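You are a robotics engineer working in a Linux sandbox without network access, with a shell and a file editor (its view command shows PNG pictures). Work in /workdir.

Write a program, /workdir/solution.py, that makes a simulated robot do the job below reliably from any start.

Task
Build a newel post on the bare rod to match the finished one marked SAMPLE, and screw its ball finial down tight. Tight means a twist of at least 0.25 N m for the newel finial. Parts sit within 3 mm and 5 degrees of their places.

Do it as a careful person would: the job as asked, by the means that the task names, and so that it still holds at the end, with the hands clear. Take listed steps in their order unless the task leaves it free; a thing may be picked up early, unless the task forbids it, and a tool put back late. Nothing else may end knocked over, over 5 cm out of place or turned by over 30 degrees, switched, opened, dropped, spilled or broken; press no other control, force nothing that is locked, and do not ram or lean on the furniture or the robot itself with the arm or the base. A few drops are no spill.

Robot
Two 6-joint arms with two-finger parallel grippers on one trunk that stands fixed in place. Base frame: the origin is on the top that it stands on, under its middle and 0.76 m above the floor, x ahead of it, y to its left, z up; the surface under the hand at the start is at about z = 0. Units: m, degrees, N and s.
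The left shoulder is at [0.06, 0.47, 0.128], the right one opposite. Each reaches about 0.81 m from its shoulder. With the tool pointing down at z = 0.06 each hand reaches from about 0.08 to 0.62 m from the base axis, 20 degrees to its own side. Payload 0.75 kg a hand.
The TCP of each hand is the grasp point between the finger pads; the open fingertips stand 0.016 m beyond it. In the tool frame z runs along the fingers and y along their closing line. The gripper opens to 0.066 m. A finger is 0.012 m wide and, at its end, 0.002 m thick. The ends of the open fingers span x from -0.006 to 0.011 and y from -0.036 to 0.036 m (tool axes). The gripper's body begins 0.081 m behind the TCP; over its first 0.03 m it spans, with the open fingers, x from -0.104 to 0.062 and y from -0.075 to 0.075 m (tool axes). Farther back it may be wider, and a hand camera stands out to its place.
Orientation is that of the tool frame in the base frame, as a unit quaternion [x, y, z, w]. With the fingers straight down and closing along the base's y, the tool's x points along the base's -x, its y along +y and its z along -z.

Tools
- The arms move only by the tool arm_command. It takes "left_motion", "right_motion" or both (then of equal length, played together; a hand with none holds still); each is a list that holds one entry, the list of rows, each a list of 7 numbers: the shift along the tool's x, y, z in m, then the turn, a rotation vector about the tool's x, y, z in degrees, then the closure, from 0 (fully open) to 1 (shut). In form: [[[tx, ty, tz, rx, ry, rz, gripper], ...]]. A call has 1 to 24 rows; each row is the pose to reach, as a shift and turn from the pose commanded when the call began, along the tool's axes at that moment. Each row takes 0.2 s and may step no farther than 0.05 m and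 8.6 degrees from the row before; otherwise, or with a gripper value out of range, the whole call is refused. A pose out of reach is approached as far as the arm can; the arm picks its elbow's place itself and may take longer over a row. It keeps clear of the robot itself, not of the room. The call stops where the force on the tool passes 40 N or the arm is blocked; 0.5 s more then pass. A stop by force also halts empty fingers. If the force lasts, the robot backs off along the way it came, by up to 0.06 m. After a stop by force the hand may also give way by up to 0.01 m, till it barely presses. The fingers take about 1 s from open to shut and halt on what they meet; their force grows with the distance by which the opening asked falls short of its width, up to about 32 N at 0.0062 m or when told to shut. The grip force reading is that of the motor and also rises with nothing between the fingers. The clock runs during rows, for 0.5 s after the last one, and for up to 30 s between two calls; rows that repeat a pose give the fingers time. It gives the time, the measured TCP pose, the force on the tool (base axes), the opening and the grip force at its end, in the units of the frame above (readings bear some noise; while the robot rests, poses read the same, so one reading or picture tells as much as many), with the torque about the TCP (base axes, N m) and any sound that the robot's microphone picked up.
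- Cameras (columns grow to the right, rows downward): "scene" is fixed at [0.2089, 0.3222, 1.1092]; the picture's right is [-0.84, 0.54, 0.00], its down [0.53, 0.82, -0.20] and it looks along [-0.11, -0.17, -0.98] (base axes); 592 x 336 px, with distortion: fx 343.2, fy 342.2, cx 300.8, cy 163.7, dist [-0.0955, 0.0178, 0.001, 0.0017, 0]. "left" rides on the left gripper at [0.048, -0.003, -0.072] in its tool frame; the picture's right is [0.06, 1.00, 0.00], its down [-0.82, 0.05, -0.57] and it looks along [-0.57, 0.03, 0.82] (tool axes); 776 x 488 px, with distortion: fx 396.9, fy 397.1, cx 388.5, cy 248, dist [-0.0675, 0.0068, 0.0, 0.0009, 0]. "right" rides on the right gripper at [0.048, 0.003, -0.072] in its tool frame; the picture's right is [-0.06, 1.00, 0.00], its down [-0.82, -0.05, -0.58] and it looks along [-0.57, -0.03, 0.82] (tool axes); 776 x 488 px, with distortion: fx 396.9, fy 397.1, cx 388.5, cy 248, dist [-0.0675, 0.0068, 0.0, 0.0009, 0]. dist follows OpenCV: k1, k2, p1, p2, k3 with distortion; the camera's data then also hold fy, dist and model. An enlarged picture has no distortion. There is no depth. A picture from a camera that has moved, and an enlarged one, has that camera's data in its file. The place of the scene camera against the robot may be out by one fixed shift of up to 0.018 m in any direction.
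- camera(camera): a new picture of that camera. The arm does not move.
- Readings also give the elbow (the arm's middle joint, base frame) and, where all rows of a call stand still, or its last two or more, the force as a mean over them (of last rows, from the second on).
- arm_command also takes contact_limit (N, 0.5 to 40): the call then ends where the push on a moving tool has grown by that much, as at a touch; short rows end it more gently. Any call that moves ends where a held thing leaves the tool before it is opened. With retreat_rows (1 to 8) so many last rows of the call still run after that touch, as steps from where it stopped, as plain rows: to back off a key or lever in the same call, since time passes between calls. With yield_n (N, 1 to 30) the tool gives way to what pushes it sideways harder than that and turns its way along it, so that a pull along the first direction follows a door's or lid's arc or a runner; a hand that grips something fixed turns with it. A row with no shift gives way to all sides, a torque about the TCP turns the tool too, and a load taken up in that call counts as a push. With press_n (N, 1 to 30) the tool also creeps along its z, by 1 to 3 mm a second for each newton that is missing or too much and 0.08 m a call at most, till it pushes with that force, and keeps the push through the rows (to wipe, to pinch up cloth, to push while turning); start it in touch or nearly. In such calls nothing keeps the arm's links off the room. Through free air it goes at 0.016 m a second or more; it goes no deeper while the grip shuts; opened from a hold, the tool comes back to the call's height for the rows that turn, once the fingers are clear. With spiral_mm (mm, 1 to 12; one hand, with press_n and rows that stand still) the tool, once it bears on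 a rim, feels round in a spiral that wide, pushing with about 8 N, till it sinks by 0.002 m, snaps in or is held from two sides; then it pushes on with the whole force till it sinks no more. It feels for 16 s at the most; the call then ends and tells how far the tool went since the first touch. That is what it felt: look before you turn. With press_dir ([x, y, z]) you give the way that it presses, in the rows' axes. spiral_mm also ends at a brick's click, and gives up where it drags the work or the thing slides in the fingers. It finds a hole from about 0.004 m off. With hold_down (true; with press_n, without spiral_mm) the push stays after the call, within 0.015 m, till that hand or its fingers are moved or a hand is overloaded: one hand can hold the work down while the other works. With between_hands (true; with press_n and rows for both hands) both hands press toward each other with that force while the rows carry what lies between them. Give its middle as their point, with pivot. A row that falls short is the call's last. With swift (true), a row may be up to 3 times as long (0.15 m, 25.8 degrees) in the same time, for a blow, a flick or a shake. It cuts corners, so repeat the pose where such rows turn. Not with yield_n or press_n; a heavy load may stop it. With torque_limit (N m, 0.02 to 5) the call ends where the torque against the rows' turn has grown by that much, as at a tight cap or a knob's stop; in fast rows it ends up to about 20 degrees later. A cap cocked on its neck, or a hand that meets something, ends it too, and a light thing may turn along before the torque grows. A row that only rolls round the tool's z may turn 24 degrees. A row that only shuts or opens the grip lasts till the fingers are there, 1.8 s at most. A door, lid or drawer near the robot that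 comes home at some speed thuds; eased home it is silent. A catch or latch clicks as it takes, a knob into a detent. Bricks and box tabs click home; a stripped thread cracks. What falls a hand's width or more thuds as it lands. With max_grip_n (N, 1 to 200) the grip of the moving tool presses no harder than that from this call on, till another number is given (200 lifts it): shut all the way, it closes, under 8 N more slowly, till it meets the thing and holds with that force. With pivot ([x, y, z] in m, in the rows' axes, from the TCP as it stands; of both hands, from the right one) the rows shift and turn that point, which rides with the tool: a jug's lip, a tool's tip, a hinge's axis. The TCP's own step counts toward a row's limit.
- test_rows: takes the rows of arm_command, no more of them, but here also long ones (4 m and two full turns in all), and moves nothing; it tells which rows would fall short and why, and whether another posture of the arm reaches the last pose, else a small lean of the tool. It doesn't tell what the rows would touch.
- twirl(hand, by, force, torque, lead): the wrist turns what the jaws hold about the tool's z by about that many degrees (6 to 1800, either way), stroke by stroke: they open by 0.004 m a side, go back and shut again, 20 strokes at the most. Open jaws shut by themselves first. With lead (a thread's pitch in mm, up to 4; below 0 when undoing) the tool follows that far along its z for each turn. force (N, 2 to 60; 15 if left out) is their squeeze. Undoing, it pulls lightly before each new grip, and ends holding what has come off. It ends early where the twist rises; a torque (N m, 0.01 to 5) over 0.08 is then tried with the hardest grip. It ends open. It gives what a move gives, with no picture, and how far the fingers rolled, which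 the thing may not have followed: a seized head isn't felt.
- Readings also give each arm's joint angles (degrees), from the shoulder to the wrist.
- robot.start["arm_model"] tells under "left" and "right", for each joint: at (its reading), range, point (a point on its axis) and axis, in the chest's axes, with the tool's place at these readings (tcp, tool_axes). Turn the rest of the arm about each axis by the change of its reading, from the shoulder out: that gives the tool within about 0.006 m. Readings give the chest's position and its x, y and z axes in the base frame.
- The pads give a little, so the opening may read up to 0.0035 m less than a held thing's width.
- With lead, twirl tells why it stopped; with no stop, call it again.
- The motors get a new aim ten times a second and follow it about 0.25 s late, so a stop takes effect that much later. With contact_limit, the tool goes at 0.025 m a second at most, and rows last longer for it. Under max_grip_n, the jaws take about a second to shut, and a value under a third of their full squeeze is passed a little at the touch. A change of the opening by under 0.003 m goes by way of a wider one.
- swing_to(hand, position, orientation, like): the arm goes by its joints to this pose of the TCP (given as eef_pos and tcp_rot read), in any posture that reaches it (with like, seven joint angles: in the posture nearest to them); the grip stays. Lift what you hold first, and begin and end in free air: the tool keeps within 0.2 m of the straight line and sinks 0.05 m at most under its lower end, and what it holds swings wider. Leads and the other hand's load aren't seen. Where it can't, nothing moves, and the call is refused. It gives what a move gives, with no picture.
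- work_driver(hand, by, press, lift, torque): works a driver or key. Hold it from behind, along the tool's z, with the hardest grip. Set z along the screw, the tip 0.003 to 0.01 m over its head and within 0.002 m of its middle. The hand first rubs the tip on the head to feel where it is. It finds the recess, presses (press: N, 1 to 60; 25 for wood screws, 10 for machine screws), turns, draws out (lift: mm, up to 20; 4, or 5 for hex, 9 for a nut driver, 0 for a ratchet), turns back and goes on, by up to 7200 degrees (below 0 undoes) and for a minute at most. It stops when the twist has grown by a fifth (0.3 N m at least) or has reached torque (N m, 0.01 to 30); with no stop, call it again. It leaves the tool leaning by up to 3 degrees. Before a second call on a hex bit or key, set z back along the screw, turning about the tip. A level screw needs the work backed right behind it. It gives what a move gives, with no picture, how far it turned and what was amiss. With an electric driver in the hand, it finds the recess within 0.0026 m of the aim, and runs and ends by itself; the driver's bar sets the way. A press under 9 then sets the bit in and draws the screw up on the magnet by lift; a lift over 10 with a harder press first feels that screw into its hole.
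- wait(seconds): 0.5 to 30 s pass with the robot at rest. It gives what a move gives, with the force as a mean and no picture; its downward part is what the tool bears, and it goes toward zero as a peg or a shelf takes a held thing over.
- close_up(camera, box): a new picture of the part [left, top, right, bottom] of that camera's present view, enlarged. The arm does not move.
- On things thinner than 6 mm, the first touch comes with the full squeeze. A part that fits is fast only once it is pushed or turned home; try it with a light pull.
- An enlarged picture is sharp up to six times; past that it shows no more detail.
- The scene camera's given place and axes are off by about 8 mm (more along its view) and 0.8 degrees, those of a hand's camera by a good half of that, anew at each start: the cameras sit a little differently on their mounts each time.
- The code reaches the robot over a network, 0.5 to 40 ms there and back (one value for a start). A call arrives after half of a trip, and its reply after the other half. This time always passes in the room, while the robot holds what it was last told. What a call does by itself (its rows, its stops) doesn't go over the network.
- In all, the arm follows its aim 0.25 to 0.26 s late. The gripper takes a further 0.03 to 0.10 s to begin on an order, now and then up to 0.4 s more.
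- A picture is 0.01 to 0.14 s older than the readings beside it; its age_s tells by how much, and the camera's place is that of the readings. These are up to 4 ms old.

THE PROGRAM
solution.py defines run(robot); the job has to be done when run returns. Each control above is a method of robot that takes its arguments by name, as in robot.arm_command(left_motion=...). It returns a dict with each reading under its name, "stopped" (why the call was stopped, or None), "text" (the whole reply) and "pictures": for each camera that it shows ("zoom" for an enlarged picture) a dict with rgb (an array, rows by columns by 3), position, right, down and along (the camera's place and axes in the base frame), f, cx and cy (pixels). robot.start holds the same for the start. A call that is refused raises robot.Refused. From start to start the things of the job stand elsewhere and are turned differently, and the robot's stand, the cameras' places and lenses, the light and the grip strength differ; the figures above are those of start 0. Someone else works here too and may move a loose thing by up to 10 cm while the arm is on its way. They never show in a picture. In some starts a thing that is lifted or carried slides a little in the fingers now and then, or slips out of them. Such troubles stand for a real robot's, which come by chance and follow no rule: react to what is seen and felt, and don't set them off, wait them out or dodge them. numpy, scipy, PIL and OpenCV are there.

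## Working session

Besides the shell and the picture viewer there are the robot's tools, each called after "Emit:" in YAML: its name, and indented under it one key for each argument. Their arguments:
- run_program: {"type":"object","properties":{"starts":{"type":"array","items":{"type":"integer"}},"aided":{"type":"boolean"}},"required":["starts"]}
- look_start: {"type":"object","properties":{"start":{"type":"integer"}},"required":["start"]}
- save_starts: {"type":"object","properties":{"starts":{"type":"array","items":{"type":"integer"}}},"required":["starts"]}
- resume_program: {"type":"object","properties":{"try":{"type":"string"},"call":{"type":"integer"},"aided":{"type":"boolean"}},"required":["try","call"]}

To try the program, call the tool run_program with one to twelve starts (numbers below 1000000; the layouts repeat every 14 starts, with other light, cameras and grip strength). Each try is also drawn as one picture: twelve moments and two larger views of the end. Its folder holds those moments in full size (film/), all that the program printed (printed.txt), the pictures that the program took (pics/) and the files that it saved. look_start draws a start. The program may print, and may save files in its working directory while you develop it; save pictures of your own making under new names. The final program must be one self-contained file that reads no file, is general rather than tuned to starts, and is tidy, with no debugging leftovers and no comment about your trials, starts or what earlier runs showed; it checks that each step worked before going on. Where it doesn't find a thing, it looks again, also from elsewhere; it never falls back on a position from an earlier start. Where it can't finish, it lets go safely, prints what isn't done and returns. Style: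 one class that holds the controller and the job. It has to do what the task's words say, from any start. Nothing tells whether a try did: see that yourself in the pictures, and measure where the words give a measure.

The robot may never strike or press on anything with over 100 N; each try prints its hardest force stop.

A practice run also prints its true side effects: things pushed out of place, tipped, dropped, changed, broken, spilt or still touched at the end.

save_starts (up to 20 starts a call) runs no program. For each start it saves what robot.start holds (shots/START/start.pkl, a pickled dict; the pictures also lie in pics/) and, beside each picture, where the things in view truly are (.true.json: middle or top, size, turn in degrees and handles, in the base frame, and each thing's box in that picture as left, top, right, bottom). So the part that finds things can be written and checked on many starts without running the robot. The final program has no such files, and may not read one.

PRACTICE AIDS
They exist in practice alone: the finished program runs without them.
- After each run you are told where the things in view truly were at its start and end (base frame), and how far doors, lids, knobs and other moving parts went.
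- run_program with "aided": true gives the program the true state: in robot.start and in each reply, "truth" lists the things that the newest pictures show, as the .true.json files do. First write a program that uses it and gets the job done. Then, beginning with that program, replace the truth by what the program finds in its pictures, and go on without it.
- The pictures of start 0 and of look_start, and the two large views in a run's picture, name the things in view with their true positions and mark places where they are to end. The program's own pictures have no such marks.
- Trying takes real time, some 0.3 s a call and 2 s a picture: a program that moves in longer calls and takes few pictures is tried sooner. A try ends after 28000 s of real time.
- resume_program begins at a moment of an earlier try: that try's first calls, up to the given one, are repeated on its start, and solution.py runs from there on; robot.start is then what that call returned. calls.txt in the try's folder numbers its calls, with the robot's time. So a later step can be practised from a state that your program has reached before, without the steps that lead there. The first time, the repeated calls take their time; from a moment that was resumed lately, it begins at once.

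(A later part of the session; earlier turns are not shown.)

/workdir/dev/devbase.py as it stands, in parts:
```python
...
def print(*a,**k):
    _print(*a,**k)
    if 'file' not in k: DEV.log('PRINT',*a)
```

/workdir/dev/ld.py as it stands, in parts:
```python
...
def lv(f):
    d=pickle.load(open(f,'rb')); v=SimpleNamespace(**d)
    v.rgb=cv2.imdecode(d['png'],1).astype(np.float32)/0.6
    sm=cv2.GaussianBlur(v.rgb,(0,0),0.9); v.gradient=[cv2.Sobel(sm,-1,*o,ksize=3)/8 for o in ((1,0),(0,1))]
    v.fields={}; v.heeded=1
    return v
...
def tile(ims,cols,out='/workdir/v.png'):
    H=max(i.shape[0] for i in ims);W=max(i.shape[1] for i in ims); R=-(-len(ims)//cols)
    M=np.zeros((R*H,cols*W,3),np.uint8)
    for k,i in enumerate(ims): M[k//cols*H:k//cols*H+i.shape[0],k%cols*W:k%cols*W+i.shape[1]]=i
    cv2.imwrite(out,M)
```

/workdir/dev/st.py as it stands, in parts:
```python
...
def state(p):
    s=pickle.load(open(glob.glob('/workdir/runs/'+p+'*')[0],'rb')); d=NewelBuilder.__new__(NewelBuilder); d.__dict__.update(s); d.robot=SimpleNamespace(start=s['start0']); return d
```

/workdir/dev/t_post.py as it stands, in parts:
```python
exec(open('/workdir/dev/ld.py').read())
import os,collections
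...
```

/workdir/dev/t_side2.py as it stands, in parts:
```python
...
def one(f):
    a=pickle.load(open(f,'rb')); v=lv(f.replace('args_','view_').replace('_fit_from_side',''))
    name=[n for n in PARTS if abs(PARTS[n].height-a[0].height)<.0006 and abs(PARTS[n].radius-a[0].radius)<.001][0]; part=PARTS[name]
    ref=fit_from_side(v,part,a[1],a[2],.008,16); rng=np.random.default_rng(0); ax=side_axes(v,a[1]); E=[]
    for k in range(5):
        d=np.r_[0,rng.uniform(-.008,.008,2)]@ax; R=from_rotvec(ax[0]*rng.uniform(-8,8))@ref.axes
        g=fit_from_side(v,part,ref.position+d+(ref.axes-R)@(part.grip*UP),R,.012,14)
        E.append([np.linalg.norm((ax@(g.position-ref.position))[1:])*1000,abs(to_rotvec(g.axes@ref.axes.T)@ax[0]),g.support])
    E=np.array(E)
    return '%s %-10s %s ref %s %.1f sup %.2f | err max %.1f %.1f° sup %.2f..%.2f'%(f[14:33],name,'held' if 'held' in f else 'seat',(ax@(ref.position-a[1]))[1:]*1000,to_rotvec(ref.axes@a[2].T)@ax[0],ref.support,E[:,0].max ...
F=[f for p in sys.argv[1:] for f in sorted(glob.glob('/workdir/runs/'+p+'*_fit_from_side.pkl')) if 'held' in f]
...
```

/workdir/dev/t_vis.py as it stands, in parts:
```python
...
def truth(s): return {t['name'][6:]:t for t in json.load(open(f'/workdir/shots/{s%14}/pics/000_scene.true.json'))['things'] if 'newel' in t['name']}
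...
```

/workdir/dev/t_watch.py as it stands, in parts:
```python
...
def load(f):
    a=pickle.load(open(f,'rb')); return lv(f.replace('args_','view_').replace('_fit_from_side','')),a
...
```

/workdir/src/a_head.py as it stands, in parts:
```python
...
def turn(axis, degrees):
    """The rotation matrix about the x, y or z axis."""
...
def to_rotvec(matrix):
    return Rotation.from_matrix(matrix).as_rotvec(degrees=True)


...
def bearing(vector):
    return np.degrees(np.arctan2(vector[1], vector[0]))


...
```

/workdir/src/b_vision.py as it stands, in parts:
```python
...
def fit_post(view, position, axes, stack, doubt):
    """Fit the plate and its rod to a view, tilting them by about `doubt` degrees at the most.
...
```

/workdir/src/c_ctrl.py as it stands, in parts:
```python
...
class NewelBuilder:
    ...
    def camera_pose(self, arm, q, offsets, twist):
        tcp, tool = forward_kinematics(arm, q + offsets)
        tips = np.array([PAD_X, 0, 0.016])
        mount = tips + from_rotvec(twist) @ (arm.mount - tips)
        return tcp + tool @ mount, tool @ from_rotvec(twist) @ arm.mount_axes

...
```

```bash
cd /workdir && sed -n 1,290p src/d_job.py
```

```text
    # ------------------------------------------------------------ finding things

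    def find_posts(self):
        """Look over the bench until the sample, known by its label, and the bare rod are found."""
        for arm in self.arms:
            self.rise(arm, CLEAR_HEIGHT)
        for (x, y), arm in itertools.product(SEARCH_SPOTS, self.arms):
            spot = np.array([x, arm.side * y, 0])
            view = self.look_down(arm, spot, 0.48, 35, 35)
            label = find_label(view, spot, 0.25)
            for plate in find_plates(view, spot, 0.25):
                if label is not None and np.linalg.norm(plate.position - label) < 0.09:
                    self.sample = plate.position * [1, 1, 0]
                elif self.sample is None or np.linalg.norm(plate.position - self.sample) > 0.12:
                    self.rod = plate.position * [1, 1, 0]
            if self.rod is not None and self.sample is not None:
                return
        raise RuntimeError("the sample and the bare rod weren't both found")

    def read_sample(self, arm):
        for azimuth in (20, 40, 0, 60):
            view = self.look_across(arm, self.sample, -arm.side * azimuth)
            for plate in find_plates(view, self.sample, 0.12)[:1]:
                order, support = fit_sample(view, plate)
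                if support > 0.55:
                    self.order, self.sample = order, plate.position * [1, 1, 0]
                    return
        raise RuntimeError("the order of the sample's parts couldn't be made out")

    def sight_post(self, arm, view, proof):
        """Find the post in a view, where it was or near there. Says whether it is where it was."""
        fit = arm.post and fit_post(view, arm.post.position, turn("z", bearing(arm.post.axes[:, 0])), self.stack, 0.5)
        if not (fit and proof(fit)):
            fit = find_post(view, self.rod, 0.13, self.stack, 0.5, proof)
        if fit is None or np.linalg.norm(fit.position - self.sample) < 0.1:
            return False
        before, arm.post, self.rod = self.rod, fit, fit.position * [1, 1, 0]
        return np.linalg.norm(self.rod - before) < 0.025

    def sight_tip(self, arm, azimuth, lean):
        """Measure the rod's tip from close to where the hand will be when it threads a part."""
        for change in (0, 25, -25):
            tools = [leaning_tool(azimuth + change + more, lean) for more in fan(10, 60)]
            self.go_to_first(arm, ((self.rod + height * UP - 0.03 * heading(tool_angles(tool)[0]), tool)
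                                   for height in (0.28, 0.31) for tool in tools), 0.015)
            if self.sight_post(arm, self.look(arm), is_post):
                return
        raise RuntimeError("the rod's tip isn't to be seen from above")

    def watch_post(self, arm, azimuth):
        """Put the arm where it sees the post from the side, about along this bearing."""
        for change in (0, 20, -20, 40):
            if self.sight_post(arm, self.look_across(arm, self.rod, azimuth + change), is_plate):
                return
        raise RuntimeError("the post isn't to be seen from the side")

    def check_loose(self, view):
        """Forget the parts that aren't where they were, of those that the view takes in."""
        for name, place in list(self.loose.items()):
            part = PARTS[name]
            rim = circle_edges(place + part.grip * UP, part.radius, 12)[:, :3]
            if is_visible(view, project(view, rim)).all() and locate_part(view, part, place)[0] < FAINT:
                del self.loose[name]

    def survey(self, name):
        """Look over the loose parts for the named one, and for the others too. Says whether it was found."""
        side = -np.sign(self.sample[1])
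        spots = [np.array([x, sign * y, 0]) for sign in (side, -side) for x, y in SEARCH_SPOTS]
        if self.loose:
            spots.insert(0, np.mean(list(self.loose.values()), axis=0) * [1, 1, 0])
        evidence = dict.fromkeys(self.loose, PLAIN)

        def unsure():
            return [other for other in self.order
                    if other not in self.stack and (other not in self.loose or evidence[other] < PLAIN)]

        for count, spot in enumerate(spots):
            view = self.look_down(self.nearest_arm(spot), spot, 0.38, 40, 35 + 45 * (count % 2))
            self.check_loose(view)
            if unsure():
                taken = [self.rod, self.sample, *(self.loose[other] for other in self.loose if other not in unsure())]
                for other, (strength, place) in find_parts(view, unsure(), spot, 0.2, taken).items():
                    if other not in self.loose or strength > evidence[other]:
                        evidence[other], self.loose[other] = strength, place
            if not unsure() or (name in self.loose and count >= 2):
                return True
        print(f"The {name} isn't to be seen on the bench.")
        return False

    # ------------------------------------------------------------ planning the grip

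    def grip_pose(self, name, foot, tool):
        """The TCP's pose that holds a standing part, with the fingertips just off the ground."""
        tips = np.array([[-0.005, 0, 0.016], [0.010, 0, 0.016]]) - PINCH
        height = max(PARTS[name].grip, 0.001 - (tips @ tool[2]).min())
        return foot + height * UP - tool @ PINCH, tool

    def opening_for(self, name):
        return min(2 * PARTS[name].radius + 0.016, FULL_OPENING)

    def plan_azimuth(self, arm, name):
        """The way the fingers point while they take the part down the rod."""
        def merit(azimuth):
            tool = leaning_tool(azimuth, THREADING_LEAN)
            room = min(self.room(arm, self.grip_pose(name, self.rod + height * UP, tool), self.opening_for(name), "post")
                       for height in np.linspace(top_of(self.stack) + 0.008, ROD_TOP + 0.03, 5))
            return min(room, 0.015) - 0.0001 * abs(azimuth - favourite)

        favourite = bearing(self.rod - arm.shoulder) - arm.side * 55
        return max(favourite + np.array(fan(5, 150)), key=merit)

    def plan_grip(self, arm, name, azimuth, failed):
        """The tool's axes for picking a part up: with room, like those at the rod and unlike failed ones."""
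        at_rod = inverse_kinematics(arm, *self.grip_pose(name, self.rod + ROD_TOP * UP, leaning_tool(azimuth, THREADING_LEAN)))
        if at_rod is None:
            raise RuntimeError(f"the {arm.hand} arm doesn't reach the rod")
        plans = []
        for lean, way in itertools.product((THREADING_LEAN, 40, 35, 30, 25, 15, 5), range(0, 360, 5)):
            point, tool = self.grip_pose(name, self.loose[name], leaning_tool(way, lean))
            room = self.room(arm, (point, tool), self.opening_for(name), name)
            if room > 0.002 and all(self.room(arm, (point + height * UP, tool), but=name) > 0.015 for height in (0.1, 0.2)):
                effort = np.abs(inverse_kinematics(arm, point, tool) - at_rod)[3:].max()
                repeats = sum(np.linalg.norm(to_rotvec(tool.T @ other)) < 15 for other in failed)
                plans.append((min(room, 0.014) - 0.00002 * effort + 0.00012 * lean - 0.004 * repeats, tool))
        if not plans:
            raise RuntimeError(f"there is no room to take hold of the {name}")
        return max(plans, key=lambda plan: plan[0])[1]

    # ------------------------------------------------------------ picking a part up

    def pick(self, arm, name, tool):
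        """Come down on the part, looking again on the way, and lift it."""
        part = PARTS[name]
        arm.closure = 1 - self.opening_for(name) / FULL_OPENING
        self.travel(arm, *self.grip_pose(name, self.loose[name] + 0.16 * UP, tool))
        for height, step, search in ((0.1, 0.03, 0.025), (0.045, 0.015, 0.006), (0.02, 0.007, 0.004), (0, 0.004, 0.003)):
            point, _ = self.grip_pose(name, self.loose[name] + height * UP, tool)
            self.move(arm, point, tool, step)
            if self.pose(arm)[0][2] > point[2] + 0.005 + 0.1 * height:
                raise RuntimeError(f"the hand met something on its way down to the {name}")
            view = self.look(arm)
            fit = fit_standing(view, part, self.loose[name], search)
            if fit.support < 0.5 or colour_match(view, part, fit.position) < 0.5:
                del self.loose[name]
                raise RuntimeError(f"the {name} isn't where it was")
            self.loose[name] = fit.position
            if self.room(arm, self.grip_pose(name, fit.position, tool), but=name) < -0.002:
                raise RuntimeError(f"the {name} stands too close to something for this grip")
        self.settle(arm, *self.grip_pose(name, self.loose[name], tool), 0.0015)
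        width = self.set_jaws(arm, 0)
        if abs(width + 0.001 - 2 * part.radius) > 0.005:
            raise RuntimeError(f"the jaws closed to {1000 * width:.0f} mm on the {name}")
        foot = fit_part(self.look(arm), part, self.loose.pop(name), 0.004, 0.004).position
        arm.held = SimpleNamespace(name=name, width=width, home=(foot, tool_angles(tool)[0]), threaded=False)
        self.hold_at(arm, foot, np.eye(3))
        self.doubt_sag(arm, 0.1)
        self.rise(arm, foot[2] + 0.18)

    def held_pose(self, arm):
        tcp, tool = self.pose(arm)
        return tcp + tool @ arm.held.position, tool @ arm.held.axes

    def hold_at(self, arm, foot, axes):
        """Take note that the held part has this pose now."""
        tcp, tool = self.pose(arm)
        arm.held.position, arm.held.axes = tool.T @ (foot - tcp), tool.T @ axes

    def carrying_pose(self, arm, foot, azimuth):
        """The TCP's pose that puts the held part upright with its foot at this point."""
        axis = arm.held.axes[:, 2]
        across = unit(np.array([0.0, 1.0, 0.0]) - axis * axis[1])
        tool = turn("z", azimuth) @ np.stack([np.cross(axis, across), -across, axis])
        return foot - tool @ arm.held.position, tool

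    # ------------------------------------------------------------ putting it on the rod

    def watch_tip(self, watcher, view, search):
        """Measure the rod's tip in an enlarged view from the side."""
        tip = fit_tip(view, watcher.post.tip, self.stack, search)
        if tip.support < 0.4:
            raise RuntimeError("the top of the post isn't where it was")
        watcher.post.tip = tip.position

    def see_held(self, arm):
        """Check with the hand's own camera whether the held part has slid in the fingers.

        The jaws keep its waist in the middle, so a crown that has moved toward one of them tells of a tilt.
        """
        part, (foot, axes) = PARTS[arm.held.name], self.held_pose(arm)
        crown = foot + part.crown * axes[:, 2]
        fit = fit_crown(self.look(arm), part, crown)
        if fit.support < 0.4:
            raise RuntimeError(f"the {arm.held.name} has turned in the fingers")
        if np.linalg.norm((fit.position - crown) * [1, 1, 0.25]) > 0.001:
            jaws, lever = self.pose(arm)[1][:, 1], part.crown - part.grip
            tilt = np.degrees((fit.position - crown) @ jaws * lever / (lever**2 + 0.008**2))
            axes = from_rotvec(tilt * np.cross(UP, jaws)) @ axes
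            self.hold_at(arm, fit.position - part.crown * axes[:, 2], axes)

    def watch_held(self, arm, tip_shows=True):
        """Have the other hand's camera measure the held part against the rod's tip. Says whether it could."""
        self.see_held(arm)
        watcher, part = self.other(arm), PARTS[arm.held.name]
        foot, axes = self.held_pose(arm)
        view = self.look_closely(watcher, watcher.backdrop.box)
        if tip_shows:
            self.watch_tip(watcher, view, 0.003)
        ignore_backdrop(view, watcher.backdrop)
        expected = watcher.post.tip + foot - arm.post.tip
        fit = fit_from_side(view, part, expected, axes, 0.0045, 12)
        if fit.support < 0.35:
            return False
        toward, *seen = side_axes(view, expected)
        tool = self.pose(arm)[1]
        tilted = from_rotvec(to_rotvec(fit.axes @ axes.T) @ toward * (tool[:, 1] @ toward) * tool[:, 1]) @ axes
        swing = (axes - tilted) @ (part.crown * UP)
        self.hold_at(arm, foot + swing, tilted)
        forward = np.stack([heading(tool_angles(tool)[0]), UP], 1)
        arm.post.tip = arm.post.tip - forward @ np.linalg.solve(seen @ forward, seen @ (fit.position - expected - swing))
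        return True

    def sight_for_threading(self, arm, azimuth, lean):
        """Have both hands find the rod's tip: the other one from the side, where it stays, and this one from above."""
        watcher = self.other(arm)
        self.watch_post(watcher, azimuth + arm.side * 90)
        watcher.backdrop = self.look_closely(watcher, self.box_around(watcher, watcher.post.tip + 0.02 * UP))
        self.watch_tip(watcher, watcher.backdrop, 0.008)
        self.sight_tip(arm, azimuth, lean)
        if np.linalg.norm((arm.post.position - watcher.post.position)[:2]) > 0.025:
            raise RuntimeError("the plate isn't where it was")

    def bring_over_rod(self, arm, azimuth):
        """Carry the held part to just over the rod, under the eyes of the other hand."""
        watcher, before = self.other(arm), self.other(arm).post
        self.travel(arm, *self.carrying_pose(arm, arm.post.tip + 0.04 * UP, azimuth))
        if (not self.sight_post(watcher, self.look(watcher), is_plate)
                or np.linalg.norm(watcher.post.position - before.position) > 0.012):
            raise RuntimeError("the plate isn't where it was")
        watcher.post = before
        self.move(arm, *self.carrying_pose(arm, arm.post.tip + 0.025 * UP, azimuth), 0.005)
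        self.watch_held(arm)

    def thread(self, arm, azimuth):
        """Feel the held part onto the rod's tip."""
        def over_tip(height):
            return self.carrying_pose(arm, arm.post.tip + nudge * heading(azimuth + 90) + height * UP, azimuth)

        entry, push = (0.0015, 0.008) if arm.held.name == FINIAL else (0.008, 0.013)
        for nudge in (0, 0.002, -0.002, 0.004, -0.004):
            self.move(arm, *over_tip(0.012), 0.005)
            self.watch_held(arm)
            self.settle(arm, *over_tip(0.005))
            self.move(arm, *over_tip(-push), 0.002, free=False)
            seen = self.watch_held(arm, tip_shows=False)
            foot, axes = self.held_pose(arm)
            beside, depth = np.linalg.norm((arm.post.tip - foot)[:2]), (arm.post.tip - foot)[2]
            if depth > entry and beside < 0.006 and axes[2, 2] > np.cos(np.radians(7)) and (seen or arm.held.name != FINIAL):
                arm.held.threaded, arm.post.tip = True, foot + depth * UP
                return
            self.move(arm, self.pose(arm)[0] + (depth + 0.016) * UP, self.pose(arm)[1], 0.005)
        raise RuntimeError(f"the {arm.held.name} didn't go onto the rod")

    def on_rod(self, arm, height):
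        """The point on the rod at this height over the bench."""
        return arm.post.tip + (height - ROD_TOP) * UP

    def slide_down(self, arm, height, azimuth):
        """Take the threaded part down to this height, or as far as there is room for the hand."""
        start = self.held_pose(arm)[0][2] - self.on_rod(arm, 0)[2]
        for level in np.linspace(start, height, int(abs(start - height) / 0.035) + 2)[1:]:
            foot = self.on_rod(arm, level)
            self.move(arm, *self.carrying_pose(arm, foot, azimuth), 0.005, free=False)
            if self.held_pose(arm)[0][2] > foot[2] + 0.008:
                raise RuntimeError(f"the {arm.held.name} stuck on the rod")

    def pivot_held(self, arm, lean):
        """With the part on the rod and the grip eased, lean the fingers further about their pads."""
        tcp, tool = self.pose(arm)
        foot, _ = self.held_pose(arm)
        azimuth, start = tool_angles(tool)
        pads = foot + UP * np.clip((tcp + tool @ PINCH - foot)[2], 0, PARTS[arm.held.name].height)
        pinch = tool.T @ (pads - tcp)
        self.set_jaws(arm, 0, 5)
        tools = [leaning_tool(azimuth, angle) for angle in np.linspace(start, lean, int(abs(lean - start) / 1.5) + 2)]
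        self.follow(arm, [(pads - axes @ pinch, axes) for axes in tools[1:]], free=False)
        self.set_jaws(arm, 0)
        self.hold_at(arm, foot, np.eye(3))

    def lower(self, arm, azimuth):
```

```bash
cd /workdir && sed -n 290,560p src/d_job.py; cat src/z_tail.py; cat dev/devbase.py dev/e13.py; cat dev/sm.sh; cat dev/st.py
```

```text
    def lower(self, arm, azimuth):
        """Take the threaded part down to its seat, with the fingers leaning so that the rod passes the hand."""
        seat = top_of(self.stack)
        point, tool = self.carrying_pose(arm, self.on_rod(arm, seat), azimuth)
        if gap_to_posts(HAND_BODY @ tool.T + point, [(*arm.post.tip[:2], ROD_RADIUS, arm.post.tip[2], 0.0)]) < 0.005:
            self.slide_down(arm, ROD_TOP - PARTS[arm.held.name].height - 0.008, azimuth)
            self.pivot_held(arm, THREADING_LEAN + 1)
        self.slide_down(arm, seat, azimuth)

    def free_hand(self, arm):
        """Let go of what the hand holds, on the rod or else where it came from, and back away."""
        held = arm.held
        if held and not held.threaded:
            point, tool = self.carrying_pose(arm, *held.home)
            self.rise(arm, point[2] + 0.16)
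            self.travel(arm, point + 0.16 * UP, tool)
            self.move(arm, point + 0.02 * UP, tool, 0.015)
            self.move(arm, point, tool, 0.003, free=False)
            self.loose[held.name] = held.home[0]
        self.set_jaws(arm, self.opening_for(held.name) if held else FULL_OPENING)
        arm.held = None
        self.doubt_sag(arm, 0.1)
        point, tool = self.pose(arm)
        if held and held.threaded:
            self.move(arm, point - 0.06 * tool[:, 2], tool, 0.008)
        arm.closure = 0.0
        self.rise(arm, 0.27)

    def height_on_rod(self, watcher, name):
        """How far the part sits above its seat, as seen from the side; None if it isn't there."""
        part, below = PARTS[name], (top_of(self.stack) - ROD_TOP) * UP
        view = self.look_closely(watcher, self.box_around(watcher, watcher.post.tip + below + 0.01 * UP))
        if name == FINIAL:
            self.watch_tip(watcher, view, 0.008)
            seat = watcher.post.tip + below
        else:
            seat = watcher.post.position + top_of(self.stack) * watcher.post.axes[:, 2]
        fit = fit_from_side(view, part, seat + 0.005 * UP, np.eye(3), 0.01, 0)
        if fit.support < 0.45 or colour_match(view, part, fit.position) < 0.5:
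            return None
        return fit.position[2] - seat[2]

    def is_fitted(self, watcher, name, azimuth):
        """Whether the part rests on its seat, or the finial on the rod's tip."""
        for change in (0, 25, -25):
            self.watch_post(watcher, azimuth + change)
            height = self.height_on_rod(watcher, name)
            if height is not None and height < (0.0108 if name == FINIAL else 0.004):
                return True
        return False

    def take_to_rod(self, name, failed):
        """Make one attempt to put the part on the rod. Says whether it is there."""
        for arm in self.arms:
            if arm.held:
                self.free_hand(arm)
        if not self.survey(name):
            watcher = self.nearest_arm(self.sample)
            return self.is_fitted(watcher, name, watcher.side * 50)
        arm = self.nearest_arm(self.loose[name])
        azimuth = self.plan_azimuth(arm, name)
        tool = self.plan_grip(arm, name, azimuth, failed)
        self.sight_for_threading(arm, azimuth, tool_angles(tool)[1])
        carried = False
        with noting_setback():
            self.pick(arm, name, tool)
            self.bring_over_rod(arm, azimuth)
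            carried = True
            self.thread(arm, azimuth)
            if name != FINIAL:
                self.lower(arm, azimuth)
        self.free_hand(arm)
        if name in self.loose:
            failed.append(tool)
            return False
        return carried and self.is_fitted(self.other(arm), name, azimuth + arm.side * 90)

    def put_on(self, name):
        """Put the next part on the rod, starting over whenever something goes amiss."""
        failed = []
        for _ in range(ATTEMPTS):
            with noting_setback():
                if self.take_to_rod(name, failed):
                    return
        raise RuntimeError(f"the {name} couldn't be put on the rod")

    # ------------------------------------------------------------ screwing the finial down

    def turning_pose(self, azimuth, lean, back=0.0):
        """The TCP's pose with the finial's ball between the pads, or so far back from there."""
        tool = leaning_tool(azimuth, lean)
        return self.loose[FINIAL] + PARTS[FINIAL].grip * UP - (BALL_DEPTH + back) * tool[:, 2], tool

    def longest_stroke(self, arm, lean):
        """The first and the last azimuth of the longest turn about the ball that has room."""
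        strokes, first, before = [(0, 0)], None, None
        for azimuth in range(360, -360, -10):
            point, tool = self.turning_pose(azimuth, lean)
            q = inverse_kinematics(arm, point, tool)
            if min(self.room(arm, (point + rise * UP, tool), but=FINIAL) for rise in (-0.012, 0.01)) < 0.012:
                first = None
                continue
            if first is None or np.abs(q - before).max() > 40:
                first = azimuth
            before = q
            if first - azimuth <= 300:
                strokes.append((first, azimuth))
        return max(strokes, key=lambda stroke: stroke[0] - stroke[1])

    def plan_strokes(self, failed):
        """The arm, the lean and the stroke for turning the finial, with a way for the hand to come and go."""
        plans = []
        for arm, lean in itertools.product(self.arms, fan(10, 40)):
            self.loose[FINIAL] = arm.post.position + FINIAL_START * UP
            first, last = self.longest_stroke(arm, lean)
            ways = ((azimuth, lean + more) for more in fan(10, 30) for azimuth in range(last, first + 1, 10))
            way_in = next((way for way in ways if self.room(arm, self.turning_pose(*way, 0.06)) > 0.012), None)
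            if first - last >= 40 and way_in:
                plans.append(SimpleNamespace(arm=arm, lean=lean, first=first, last=last, way_in=way_in))
        if not plans:
            raise RuntimeError("there is no room to turn the finial")
        return max(plans, key=lambda plan: plan.first - plan.last - 3 * abs(plan.lean)
                   - 80 * failed.count((plan.arm.hand, plan.lean)))

    def see_ball(self, arm, search):
        fit = fit_part(self.look(arm), PARTS[FINIAL], self.loose[FINIAL], search, 0.004)
        if fit.support < 0.4:
            raise RuntimeError("the finial isn't to be seen between the fingers")
        self.loose[FINIAL] = fit.position

    def reach_ball(self, plan):
        """Put the open fingers round the ball, looking again on the way."""
        azimuth, lean = plan.way_in
        self.travel(plan.arm, *self.turning_pose(azimuth, lean, 0.06))
        for search, back in ((0.02, 0.03), (0.006, 0.012), (0.004, 0.0)):
            self.see_ball(plan.arm, search)
            self.move(plan.arm, *self.turning_pose(azimuth, lean if back > 0.02 else plan.lean, back), 0.008)

    def leave_ball(self, plan):
        self.set_jaws(plan.arm, FULL_OPENING)
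        self.sweep(plan, plan.way_in[0], 24)
        self.move(plan.arm, *self.turning_pose(*plan.way_in, 0.06), 0.008)

    def sweep(self, plan, end, step, press=None, **options):
        """Turn the hand about the ball to this azimuth. A hand that grips follows the thread and presses down."""
        start = plan.last + (tool_angles(self.pose(plan.arm)[1])[0] - plan.last + 30) % 360 - 30
        path = []
        for azimuth in np.linspace(start, end, int(abs(end - start) / step) + 2)[1:]:
            point, tool = self.turning_pose(azimuth, plan.lean)
            sink = 0 if press is None else press + THREAD_PITCH * (start - azimuth) / 360
            path.append((point - sink * UP, tool))
        return self.follow(plan.arm, path, free=press is None, swift=step > 8, **options)

    def regrip(self, plan, azimuth, force):
        """Take hold of the ball afresh. Gives the twist that the joints' friction alone shows."""
        self.sweep(plan, min(azimuth + 6, plan.first), 24)
        self.see_ball(plan.arm, 0.003)
        self.sweep(plan, azimuth, 2)
        idle = self.twist(plan)
        self.settle(plan.arm, *self.turning_pose(azimuth, plan.lean), 0.0015)
        if abs(self.set_jaws(plan.arm, 0, force) + 0.001 - 2 * PARTS[FINIAL].radius) > 0.004:
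            raise RuntimeError("the jaws didn't close on the ball")
        return idle

    def twist(self, plan):
        """The torque against screwing down, as the wrist's last joint bears it."""
        axis = self.pose(plan.arm)[1][:, 2]
        return self.reading(plan.arm, "moment") @ axis / axis[2]

    def finial_gap(self, watcher):
        gap = self.height_on_rod(watcher, FINIAL)
        if gap is None:
            raise RuntimeError("the finial isn't to be seen on the rod")
        return gap

    def run_down(self, plan, gap, force):
        """Turn the finial with a light grip, stroke by stroke, until it meets its seat."""
        seat, stroke = self.loose[FINIAL][2] - gap, plan.first - plan.last
        for turned in range(0, 3600, stroke):
            self.regrip(plan, plan.first, force)
            left = self.loose[FINIAL][2] - seat
            if gap - left < THREAD_PITCH * turned / 720 - 0.002:
                raise RuntimeError("the finial doesn't go down the thread")
            resisted = self.sweep(plan, plan.last, 24 if left > 0.003 else 6, 0.002, torque_limit=0.15)
            if resisted and left > 0.003:
                self.sweep(plan, plan.first, 6, 0.002)
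            self.set_jaws(plan.arm, 0.06)
            if resisted and left <= 0.003:
                return
        raise RuntimeError("the finial didn't meet its seat")

    def wring(self, plan):
        """With a firm grip, turn on in small steps until the twist is well over the one asked for.

        The hand presses down the while, which keeps the plate from turning on the bench.
        """
        idle, twists = self.regrip(plan, plan.first - 6, 200), [0.0]
        for azimuth in range(plan.first - 10, max(plan.last, plan.first - 90), -4):
            self.sweep(plan, azimuth, 2, min(0.004 + 0.001 * len(twists), 0.012))
            twists.append(self.twist(plan) - idle)
            if min(twists[-2:]) > 1.5 * TIGHT_TORQUE:
                return twists[-1]
        raise RuntimeError(f"the finial's twist rose to only {max(twists):.2f} N m")

    def tighten(self, failed):
        """Screw the finial down from wherever it is on the thread, and give the twist that it took."""
        self.loose[FINIAL] = self.rod + FINIAL_START * UP
        for arm in sorted(self.arms, key=lambda arm: np.linalg.norm(self.pose(arm)[0] - self.loose[FINIAL])):
            self.watch_post(arm, arm.side * 50)
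        plan, force = self.plan_strokes(failed), 8 + 4 * len(failed)
        failed.append((plan.arm.hand, plan.lean))
        watcher = self.other(plan.arm)
        gap = self.finial_gap(watcher)
        self.loose[FINIAL] = plan.arm.post.position + (top_of(self.stack) + gap) * UP
        self.reach_ball(plan)
        try:
            self.run_down(plan, gap, force)
            twist = self.wring(plan)
        finally:
            self.leave_ball(plan)
        self.park(plan.arm)
        if self.finial_gap(watcher) > 0.0015:
            raise RuntimeError("the finial is tight on the thread but not down on its seat")
        return twist

    def fit_finial(self):
        """Put the finial on and screw it down, starting over whenever something goes amiss."""
        self.put_on(FINIAL)
        failed = []
        for _ in range(ATTEMPTS):
            with noting_setback():
                return self.tighten(failed)
            with noting_setback():
                watcher, nearer = sorted(self.arms, key=lambda arm: -np.linalg.norm(self.pose(arm)[0] - self.rod))
                self.rise(nearer, CLEAR_HEIGHT)
                if not self.is_fitted(watcher, FINIAL, watcher.side * 50):
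                    del self.loose[FINIAL]
                    self.put_on(FINIAL)
        raise RuntimeError("the finial couldn't be screwed down tight")

    # ------------------------------------------------------------ the job

    def build(self):
        self.find_posts()
        reader = self.nearest_arm(self.sample)
        self.calibrate(reader)
        self.read_sample(reader)
        self.calibrate(self.other(reader))
        for name in self.order[:-1]:
            self.put_on(name)
            self.stack.append(name)
        return self.fit_finial()

    def run(self):
        try:
            twist = self.build()
            print(f"The post is built, and its finial is screwed down with {twist:.2f} N m.")
        except RuntimeError as trouble:
            missing = ", ".join(name for name in self.order if name not in self.stack)
            print(f"Giving up: {trouble}. Not done: {missing}.")
        for arm in self.arms:
            try:
                if arm.held:
                    self.free_hand(arm)
                self.park(arm)
            except RuntimeError as trouble:
                print(f"The {arm.hand} arm stays where it is: {trouble}.")

def run(robot):
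    NewelBuilder(robot).run()

import pickle, time, inspect, traceback, os
np.set_printoptions(precision=1,suppress=True,linewidth=200)
def who(): return '>'.join(f.function for f in inspect.stack(0)[::-1] if f.function in STEPS)
STEPS=('find_posts calibrate read_sample survey watch_post sight_tip pick bring_over_rod thread lower sweep regrip run_down wring reach_ball free_hand is_fitted height_on_rod watch_held pivot_held travel settle rise set_jaws tighten centre_on_ball stroke park').split()
class Dev(NewelBuilder):
    def __init__(s,robot,state=None):
        global DEV; DEV=s; s.n=0; s.jf=open('joints.log','w'); s.lf=open('dev.log','w'); s.tr={}; s.t0=time.time()
        if state is None: super().__init__(robot)
        else:
            s.__dict__.update(state); s.robot=robot; robot.start={**robot.start,'pictures':s.start0['pictures'],'arm_model':s.start0['arm_model']}
            for a in s.arms: a.backdrop=getattr(a,'backdrop',None)
        s.upd(robot.start)
    def checkpoint(s,tag):
        d={k:v for k,v in vars(s).items() if k not in ('jf','lf','robot','t0','last')}; d['start0']=getattr(s,'start0',s.robot.start)
        d['readings']={k:v for k,v in s.readings.items() if k!='pictures'}
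        pickle.dump(d,open('state_%03d_%s.pkl'%(s.n,tag.replace(' ','_')),'wb'))
    def upd(s,r):
        for t in r.get('truth') or []:
            if t['name'].startswith('newel'):
                n=t['name'][6:]; old=s.tr.get(n); s.tr[n]=t
                if old and (np.linalg.norm(np.subtract(old['centre'],t['centre']))>.0025 or abs(old['tilt']-t['tilt'])>2) and not any(a.held and a.held.name==n for a in s.arms): s.log('MOVED',n,old['centre'],'->',t['centre'],'tilt',t['tilt'],'yaw',t['yaw'])
    def log(s,*a): print(s.n,*a,file=s.lf,flush=True)
    def call(s,control,**k):
        try: r=super().call(control,**k)
        finally: s.n+=1
        s.upd(r); s.last=r
        if 'left_eef_pos' in r and control not in ('camera','close_up'):
            h=k.get('hand') or ('right' if 'right_motion' in k else 'left')
            a=s.arms[h=='right']; p,R=s.pose(a)
            extra=[l for l in r['text'].split('\n') if not l.startswith(('t:','left_','right_','chest','left joints','right joints'))]
            s.log(who(),h[0],'t',r['t'],'p',p*1000,'az %.0f lean %.1f'%tool_angles(R),'F',r[h+'_contact_force'],'Mz',r[h+'_moment'][2],'w %.1f'%(1000*r[h+'_gripper_width']),r[h+'_finger_force'],{x:y for x,y in k.items() if x not in ('left_motion','right_motion','position','orientation','like','hand')} or '',' | '.join(extra))
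        return r
    def send(s,arm,poses,**o):
        q0=s.joints(arm); r=super().send(arm,poses,**o); c=inverse_kinematics(arm,*arm.command)
        if c is not None: print(s.n,arm.hand[0],s.readings['t'],int(bool(r)),len(poses),*np.round(np.r_[q0,c,s.joints(arm)],3),file=s.jf,flush=True)
        return r
    def calibrated(s,arm,picture):
        v=super().calibrated(arm,picture); d={k:x for k,x in vars(v).items() if k not in ('gradient','rgb','fields')}
        d['png']=cv2.imencode('.png',np.clip(v.rgb*0.6,0,255).astype(np.uint8))[1]; d['truth']=dict(s.tr); d['stack']=list(s.stack); d['hand']=arm.hand; d['tool']=s.pose(arm)
        s.vn='%03d_%s'%(s.n,who().replace('>','-')); pickle.dump(d,open('view_%s.pkl'%s.vn,'wb')); return v
    def show(s,*names):
        s.call('camera',camera='scene')
        s.log('TRUTH',*[(n,s.tr[n]['centre'],s.tr[n]['tilt'],s.tr[n]['yaw']) for n in names if n in s.tr])
    def watch_held(s,arm,*a,**k):
        t0=arm.post.tip.copy(); f0,a0=s.held_pose(arm); r=super().watch_held(arm,*a,**k); f,A=s.held_pose(arm); n=arm.held.name
        tr=''
        if n in s.tr and 'foot plate' in s.tr: tr=(np.r_[s.tr[n]['centre'][:2],s.tr[n]['foot_top_z'][0]]-np.r_[s.tr['foot plate']['centre'][:2],ROD_TOP])*1000,s.tr[n]['tilt']
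        s.log('WATCH',r,'corr',(f-f0)*1000,'tip',(arm.post.tip-t0)*1000,to_rotvec(A@a0.T),'foot-tip',(f-arm.post.tip)*1000,'tilt %.1f'%np.degrees(np.arccos(A[2,2])),'true',tr); return r
    def put_on(s,name):
        s.checkpoint(name); s.log('=====',name,'real %.0f'%(time.time()-s.t0)); super().put_on(name)
    def tighten(s,f):
        s.checkpoint('tighten'); s.log('===== tighten real %.0f'%(time.time()-s.t0)); return super().tighten(f)
    def plan_strokes(s,f):
        p=super().plan_strokes(f); s.log('STROKES',p.arm.hand,p.lean,p.first,p.last,p.way_in); return p
    def see_ball(s,arm,search):
        super().see_ball(arm,search); s.log('BALL',s.loose[FINIAL]*1000,[(s.tr[n]['yaw'],s.tr[n]['foot_top_z'][0]) for n in (FINIAL,'foot plate')])
    def twist(s,p):
        t=super().twist(p); s.log('TWIST %.2f'%t); return t
    def height_on_rod(s,w,name):
        h=super().height_on_rod(w,name); s.log('HEIGHT',name,h and round(h*1000,1)); return h
    def calibrate_joints(s,arm,*a):
        r=super().calibrate_joints(arm,*a); s.log('CAL',r,arm.offsets,arm.mount_twist,arm.mount*1000,s.rod*1000); return r
    def plan_grip(s,arm,name,az,f):
        t=super().plan_grip(arm,name,az,f); s.log('PLAN',name,'rod az %.0f'%az,'grip %.0f %.0f'%tool_angles(t),'room %.1f'%(1000*s.room(arm,s.grip_pose(name,s.loose[name],t),s.opening_for(name),name))); return t
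    def survey(s,name):
        r=super().survey(name); s.log('LOOSE',{n:(np.round(p*1000).astype(int).tolist(),int(1000*np.linalg.norm(p[:2]-s.tr[n]['centre'][:2])) if n in s.tr else '') for n,p in s.loose.items()}); return r

def traced(name,fmt):
    f=globals()[name]
    def g(*a):
        r=f(*a); DEV.log(name,fmt(r,a))
        pickle.dump([x for x in a[1:]],open('args_%s_%s.pkl'%(DEV.vn,name),'wb'))
        return r
    globals()[name]=g
traced('fit_standing',lambda f,a:'%s %.2f col %.1f'%(f.position*1000,f.support,colour_match(a[0],a[1],f.position)))
if 0: traced('fit_part',lambda f,a:'%s %.2f col %.1f'%(f.position*1000,f.support,colour_match(a[0],a[1],f.position)))
traced('fit_post',lambda f,a:'%s tip %s yaw %.1f %.2f rod %.2f plate %.2f'%(f.position*1000,f.tip*1000,bearing(f.axes[:,0]),f.support,f.rod_support,f.plate_support))
traced('fit_crown',lambda f,a:'%s %.2f'%((f.position-a[2])*1000,f.support))
traced('fit_tip',lambda f,a:'%s %.2f'%((f.position-a[1])*1000,f.support))
traced('fit_from_side',lambda f,a:'%s %s %.2f col %.1f'%((f.position-a[2])*1000,to_rotvec(f.axes@a[3].T),f.support,colour_match(a[0],a[1],f.position)))
traced('fit_sample',lambda f,a:'%s %.2f'%(f[0]==list(PARTS) or f[0],f[1]))
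traced('find_plates',lambda r,a:[(f.position*1000,round(f.support,2)) for f in r])
traced('find_label',lambda r,a:r)
_print=print
def print(*a,**k):
    _print(*a,**k)
    if 'file' not in k: DEV.log('PRINT',*a)
def run(robot):
    d=Dev(robot)
    try: d.run()
    except Exception as e: print('CRASH',repr(e)); d.log(traceback.format_exc())
    d.checkpoint('end'); d.show(*PARTS,'foot plate'); print('real %.0f'%(time.time()-d.t0))
#!/bin/bash
# sm.sh RUNPREFIX: one-screen summary of each run
for d in /workdir/runs/$1*; do echo "## $(basename $d) $(tail -1 $d/calls.txt)"; grep -E "^[0-9]+ (=====|PRINT|PLAN|STROKES|MOVED|HEIGHT|CAL False)" $d/dev.log | grep -v -E "${X:-xxxx}" | sed 's/ (the readings are.*//; s/ real [0-9]*//' | cut -c1-${W:-130} | awk '/=====/{printf "\n"} {printf "%s; ",$0} END{print ""}'; grep TWIST $d/dev.log | tail -8 | awk '{printf "%s ",$3} END{print ""}'; done
# load a checkpoint offline: d=state('024_start5/state_314')
import sys,glob,pickle,re
exec(''.join(open(f).read() for f in sorted(glob.glob('/workdir/src/[a-y]*.py'))))
np.set_printoptions(precision=1,suppress=True,linewidth=170)
def state(p):
    s=pickle.load(open(glob.glob('/workdir/runs/'+p+'*')[0],'rb')); d=NewelBuilder.__new__(NewelBuilder); d.__dict__.update(s); d.robot=SimpleNamespace(start=s['start0']); return d
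```

```bash
cd /workdir && cat dev/ld.py dev/ed.py; ls runs | tail -20; ls runs/026_start8 | grep calibrate; grep -h -E "CAL|fit_post" runs/026_start8/dev.log | head -12; nproc
```

```text
import sys,glob,pickle
exec(open('/workdir/src/a_head.py').read()+open('/workdir/src/b_vision.py').read())
np.set_printoptions(precision=1,suppress=True,linewidth=170)
def lv(f):
    d=pickle.load(open(f,'rb')); v=SimpleNamespace(**d)
    v.rgb=cv2.imdecode(d['png'],1).astype(np.float32)/0.6
    sm=cv2.GaussianBlur(v.rgb,(0,0),0.9); v.gradient=[cv2.Sobel(sm,-1,*o,ksize=3)/8 for o in ((1,0),(0,1))]
    v.fields={}; v.heeded=1
    return v
def bgr(v,S=1): return cv2.resize(np.clip(v.rgb[:,:,::-1]*.9,0,255).astype(np.uint8),None,fx=S,fy=S,interpolation=cv2.INTER_CUBIC)
def draw(im,view,edges,fit=None,S=1):
    u=project(view,edges[:,:3])
    for i,a in enumerate(u):
        c=(0,255,0) if fit is None or len(fit.confirmed)!=len(u) or fit.confirmed[i] else ((0,0,255) if fit.visible[i] else (255,0,0))
        cv2.circle(im,(int((a[0]+.5)*S),int((a[1]+.5)*S)),1,c,-1)
def tile(ims,cols,out='/workdir/v.png'):
    H=max(i.shape[0] for i in ims);W=max(i.shape[1] for i in ims); R=-(-len(ims)//cols)
    M=np.zeros((R*H,cols*W,3),np.uint8)
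    for k,i in enumerate(ims): M[k//cols*H:k//cols*H+i.shape[0],k%cols*W:k%cols*W+i.shape[1]]=i
    cv2.imwrite(out,M)
def sub(f,*pairs):
    f='/workdir/'+f; s=open(f).read()
    for a,b in zip(pairs[::2],pairs[1::2]):
        assert s.count(a)==1,(s.count(a),a)
        s=s.replace(a,b)
    open(f,'w').write(s)
def between(f,a,b,new):
    f='/workdir/'+f; s=open(f).read(); i=s.index(a); j=s.index(b,i+1) if b else len(s)
    open(f,'w').write(s[:i]+new+s[j:])
A,B,C,D='src/a_head.py','src/b_vision.py','src/c_ctrl.py','src/d_job.py'
016_start22
016_start23
016_start24
017_start1
017_start2
018_start17
019_start1
020_start1
020_start2
021_start1
022_start1
023_start1
024_start3
024_start5
025_start0
025_start5
026_start5
026_start6
026_start7
026_start8
args_008_calibrate_fit_post.pkl
args_010_calibrate_fit_post.pkl
args_012_calibrate_fit_post.pkl
args_017_calibrate_fit_post.pkl
args_019_calibrate_fit_post.pkl
args_021_calibrate_fit_post.pkl
view_008_calibrate.pkl
view_010_calibrate.pkl
view_012_calibrate.pkl
view_017_calibrate.pkl
view_019_calibrate.pkl
view_021_calibrate.pkl
8 fit_post [164.9 -40.3  -3.6] tip [144.5 -34.3 232.5] yaw 87.4 0.95 rod 0.93 plate 0.98
10 fit_post [158.8 -37.4 -12.2] tip [141.7 -30.  224.1] yaw 87.3 0.93 rod 0.90 plate 0.98
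12 fit_post [162.1 -27.9   3. ] tip [141.9 -25.9 239.2] yaw 87.5 0.97 rod 0.93 plate 0.98
12 CAL True [-0.  -0.3 -0.2  4.4  1.3  0.9] [ 0.1 -0.3  0. ] [ 44.6  -0.4 -62.2] [118.4 -26.6   0. ]
17 fit_post [133.2 -18.9   1.7] tip [138.2 -21.1 238.6] yaw 83.2 0.99 rod 0.94 plate 1.00
19 fit_post [129.6 -24.1   8.9] tip [139.2 -20.2 245.7] yaw 82.6 0.99 rod 0.99 plate 0.99
21 fit_post [136.3 -19.5   4.1] tip [143.7 -24.2 240.9] yaw 82.6 0.95 rod 0.97 plate 0.96
21 CAL True [ 0.   0.2  0.  -2.2 -2.5  1.8] [ 0.  -0.3 -0. ] [ 45.9  -0.9 -70.4] [149.2 -27.5   0. ]
29 fit_post [115.1 -24.9  -2.3] tip [116.9 -25.5 234.7] yaw 88.0 0.86 rod 0.79 plate 0.91
31 fit_post [117.4 -26.5  -0.5] tip [114.5 -24.  236.5] yaw 87.9 0.96 rod 0.91 plate 0.99
34 fit_post [148.8 -26.7  -1. ] tip [149.2 -26.8 236. ] yaw 86.8 1.00 rod 1.00 plate 1.00
36 fit_post [149.1 -26.6  -0.4] tip [149.1 -26.2 236.6] yaw 86.7 0.98 rod 1.00 plate 0.97
2
```

```bash
cd /workdir && cat > dev/t_cal.py <<'EOF'
exec(open('/workdir/dev/st.py').read())
exec(open('/workdir/dev/ld.py').read().split('\n',3)[3])
import os
for run in sorted(glob.glob('/workdir/runs/02[3456]_*')):
    fs=sorted(glob.glob(run+'/view_*_calibrate.pkl'))
    if len(fs)<6: continue
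    d=state(os.path.basename(run)+'/state_*foot_cover')
    S=[]
    for f in fs[:6]:
        v=lv(f); arm=d.arms[v.hand=='right']; a=pickle.load(open(f.replace('view_','args_').replace('.pkl','_fit_post.pkl'),'rb'))
        fit=fit_post(v,*a); S.append((arm,v,fit))
    tr=v.truth['foot plate']
    first=bearing(S[0][2].axes[:,0])
    def misfit(x):
        plate,flat=np.array([x[18],x[19],0])/1000,turn('z',x[20])
        errors=[x[:18]/np.tile(np.repeat([.7,3,.4],3)*[2,1,1,1,1,1,1,1,1],2)]
        for arm,view,fit in S:
            y=x[:18].reshape(2,9)[int(arm.hand=='right')]
            seen = fit.axes @ turn("z", 90 * np.round((first - bearing(fit.axes[:, 0])) / 90))
            position, axes = d.camera_pose(arm, view.q, y[:6], y[6:9])
            errors += [(plate + flat @ seen.T @ (view.position - fit.position) - position) / 0.0015,to_rotvec(flat @ seen.T @ view.axes @ axes.T) / 0.3]
        return np.concatenate(errors)
    b=least_squares(misfit,np.r_[np.zeros(18),1000*S[0][2].position[:2],first])
    print(os.path.basename(run),'max %.1f'%np.abs(b.fun).max(),'L',b.x[:6],'R',b.x[9:15],'plate',b.x[18:20],'%.1f'%(b.x[20]%90),'true',np.array(tr['centre'][:2])*1000,'%.1f'%(tr['yaw']%90))
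    print('    ',[l.split(']')[-2].strip() for l in open(run+'/dev.log') if ' CAL ' in l])
EOF
python3 dev/t_cal.py
```

```text
024_start3 max 1.3 L [ 0.6  0.2 -0.1  0.1 -2.4  1. ] R [ 0.4  0.  -0.  -2.3 -0.7  0.2] plate [143.7 -39.7] 84.8 true [139. -37.] 85.0
     ['[146.7 -41.2   0.', '[149.  -38.1   0.']
024_start5 max 1.0 L [ 0.2  0.4 -0.  -0.2  1.6 -2.9] R [ 0.8  0.5  0.3 -1.5  1.   0.7] plate [150.1 -11.7] 90.0 true [156. -11.] 0.0
     ['[156.3 -13.6   0.', '[151.3 -10.9   0.']
025_start0 max 1.4 L [ 1.3  0.2  0.1 -4.2 -1.5  1.4] R [-1.2 -0.2 -0.2  3.7 -1.3 -0.5] plate [150.8 -18.4] 1.3 true [146. -22.] 1.0
     ['[141.2 -17.2   0.', '[161.5 -16.    0.']
025_start5 max 0.9 L [ 0.1  0.4 -0.  -0.2  1.7 -2.8] R [ 0.7  0.5  0.3 -1.4  1.   0.5] plate [150.2 -11.5] 0.1 true [156. -11.] 0.0
     ['[156.1 -13.4   0.', '[151.3 -10.6   0.']
026_start5 max 1.0 L [ 0.   0.4 -0.1 -0.2  1.7 -2.9] R [ 0.6  0.5  0.2 -1.4  1.1  0.5] plate [150.9 -11.6] 0.0 true [156. -11.] 0.0
     ['[155.9 -13.5   0.', '[151.2 -10.8   0.']
026_start6 max 1.0 L [ 0.9  0.1 -0.  -2.7  0.2  2.9] R [-0.4 -0.1 -0.4  1.7  0.5 -3.1] plate [146.7 -21.2] 82.4 true [148. -23.] 82.0
     ['[143.  -21.4   0.', '[154.7 -19.1   0.']
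026_start7 max 1.5 L [ 0.7 -0.1 -0.1 -2.3 -0.8 -4.5] R [ 0.1  0.1 -0.2  0.9 -1.4 -2. ] plate [158.4 -23.5] 81.6 true [156. -25.] 81.0
     ['[158.8 -24.5   0.', '[164.1 -21.6   0.']
026_start8 max 1.7 L [ 1.4  0.2  0.  -2.2 -2.5  1.8] R [-2.3 -0.3 -0.2  4.3  1.2  1. ] plate [136.6 -29.3] 85.4 true [133. -30.] 86.0
     ['[118.4 -26.6   0.', '[149.2 -27.5   0.']
```

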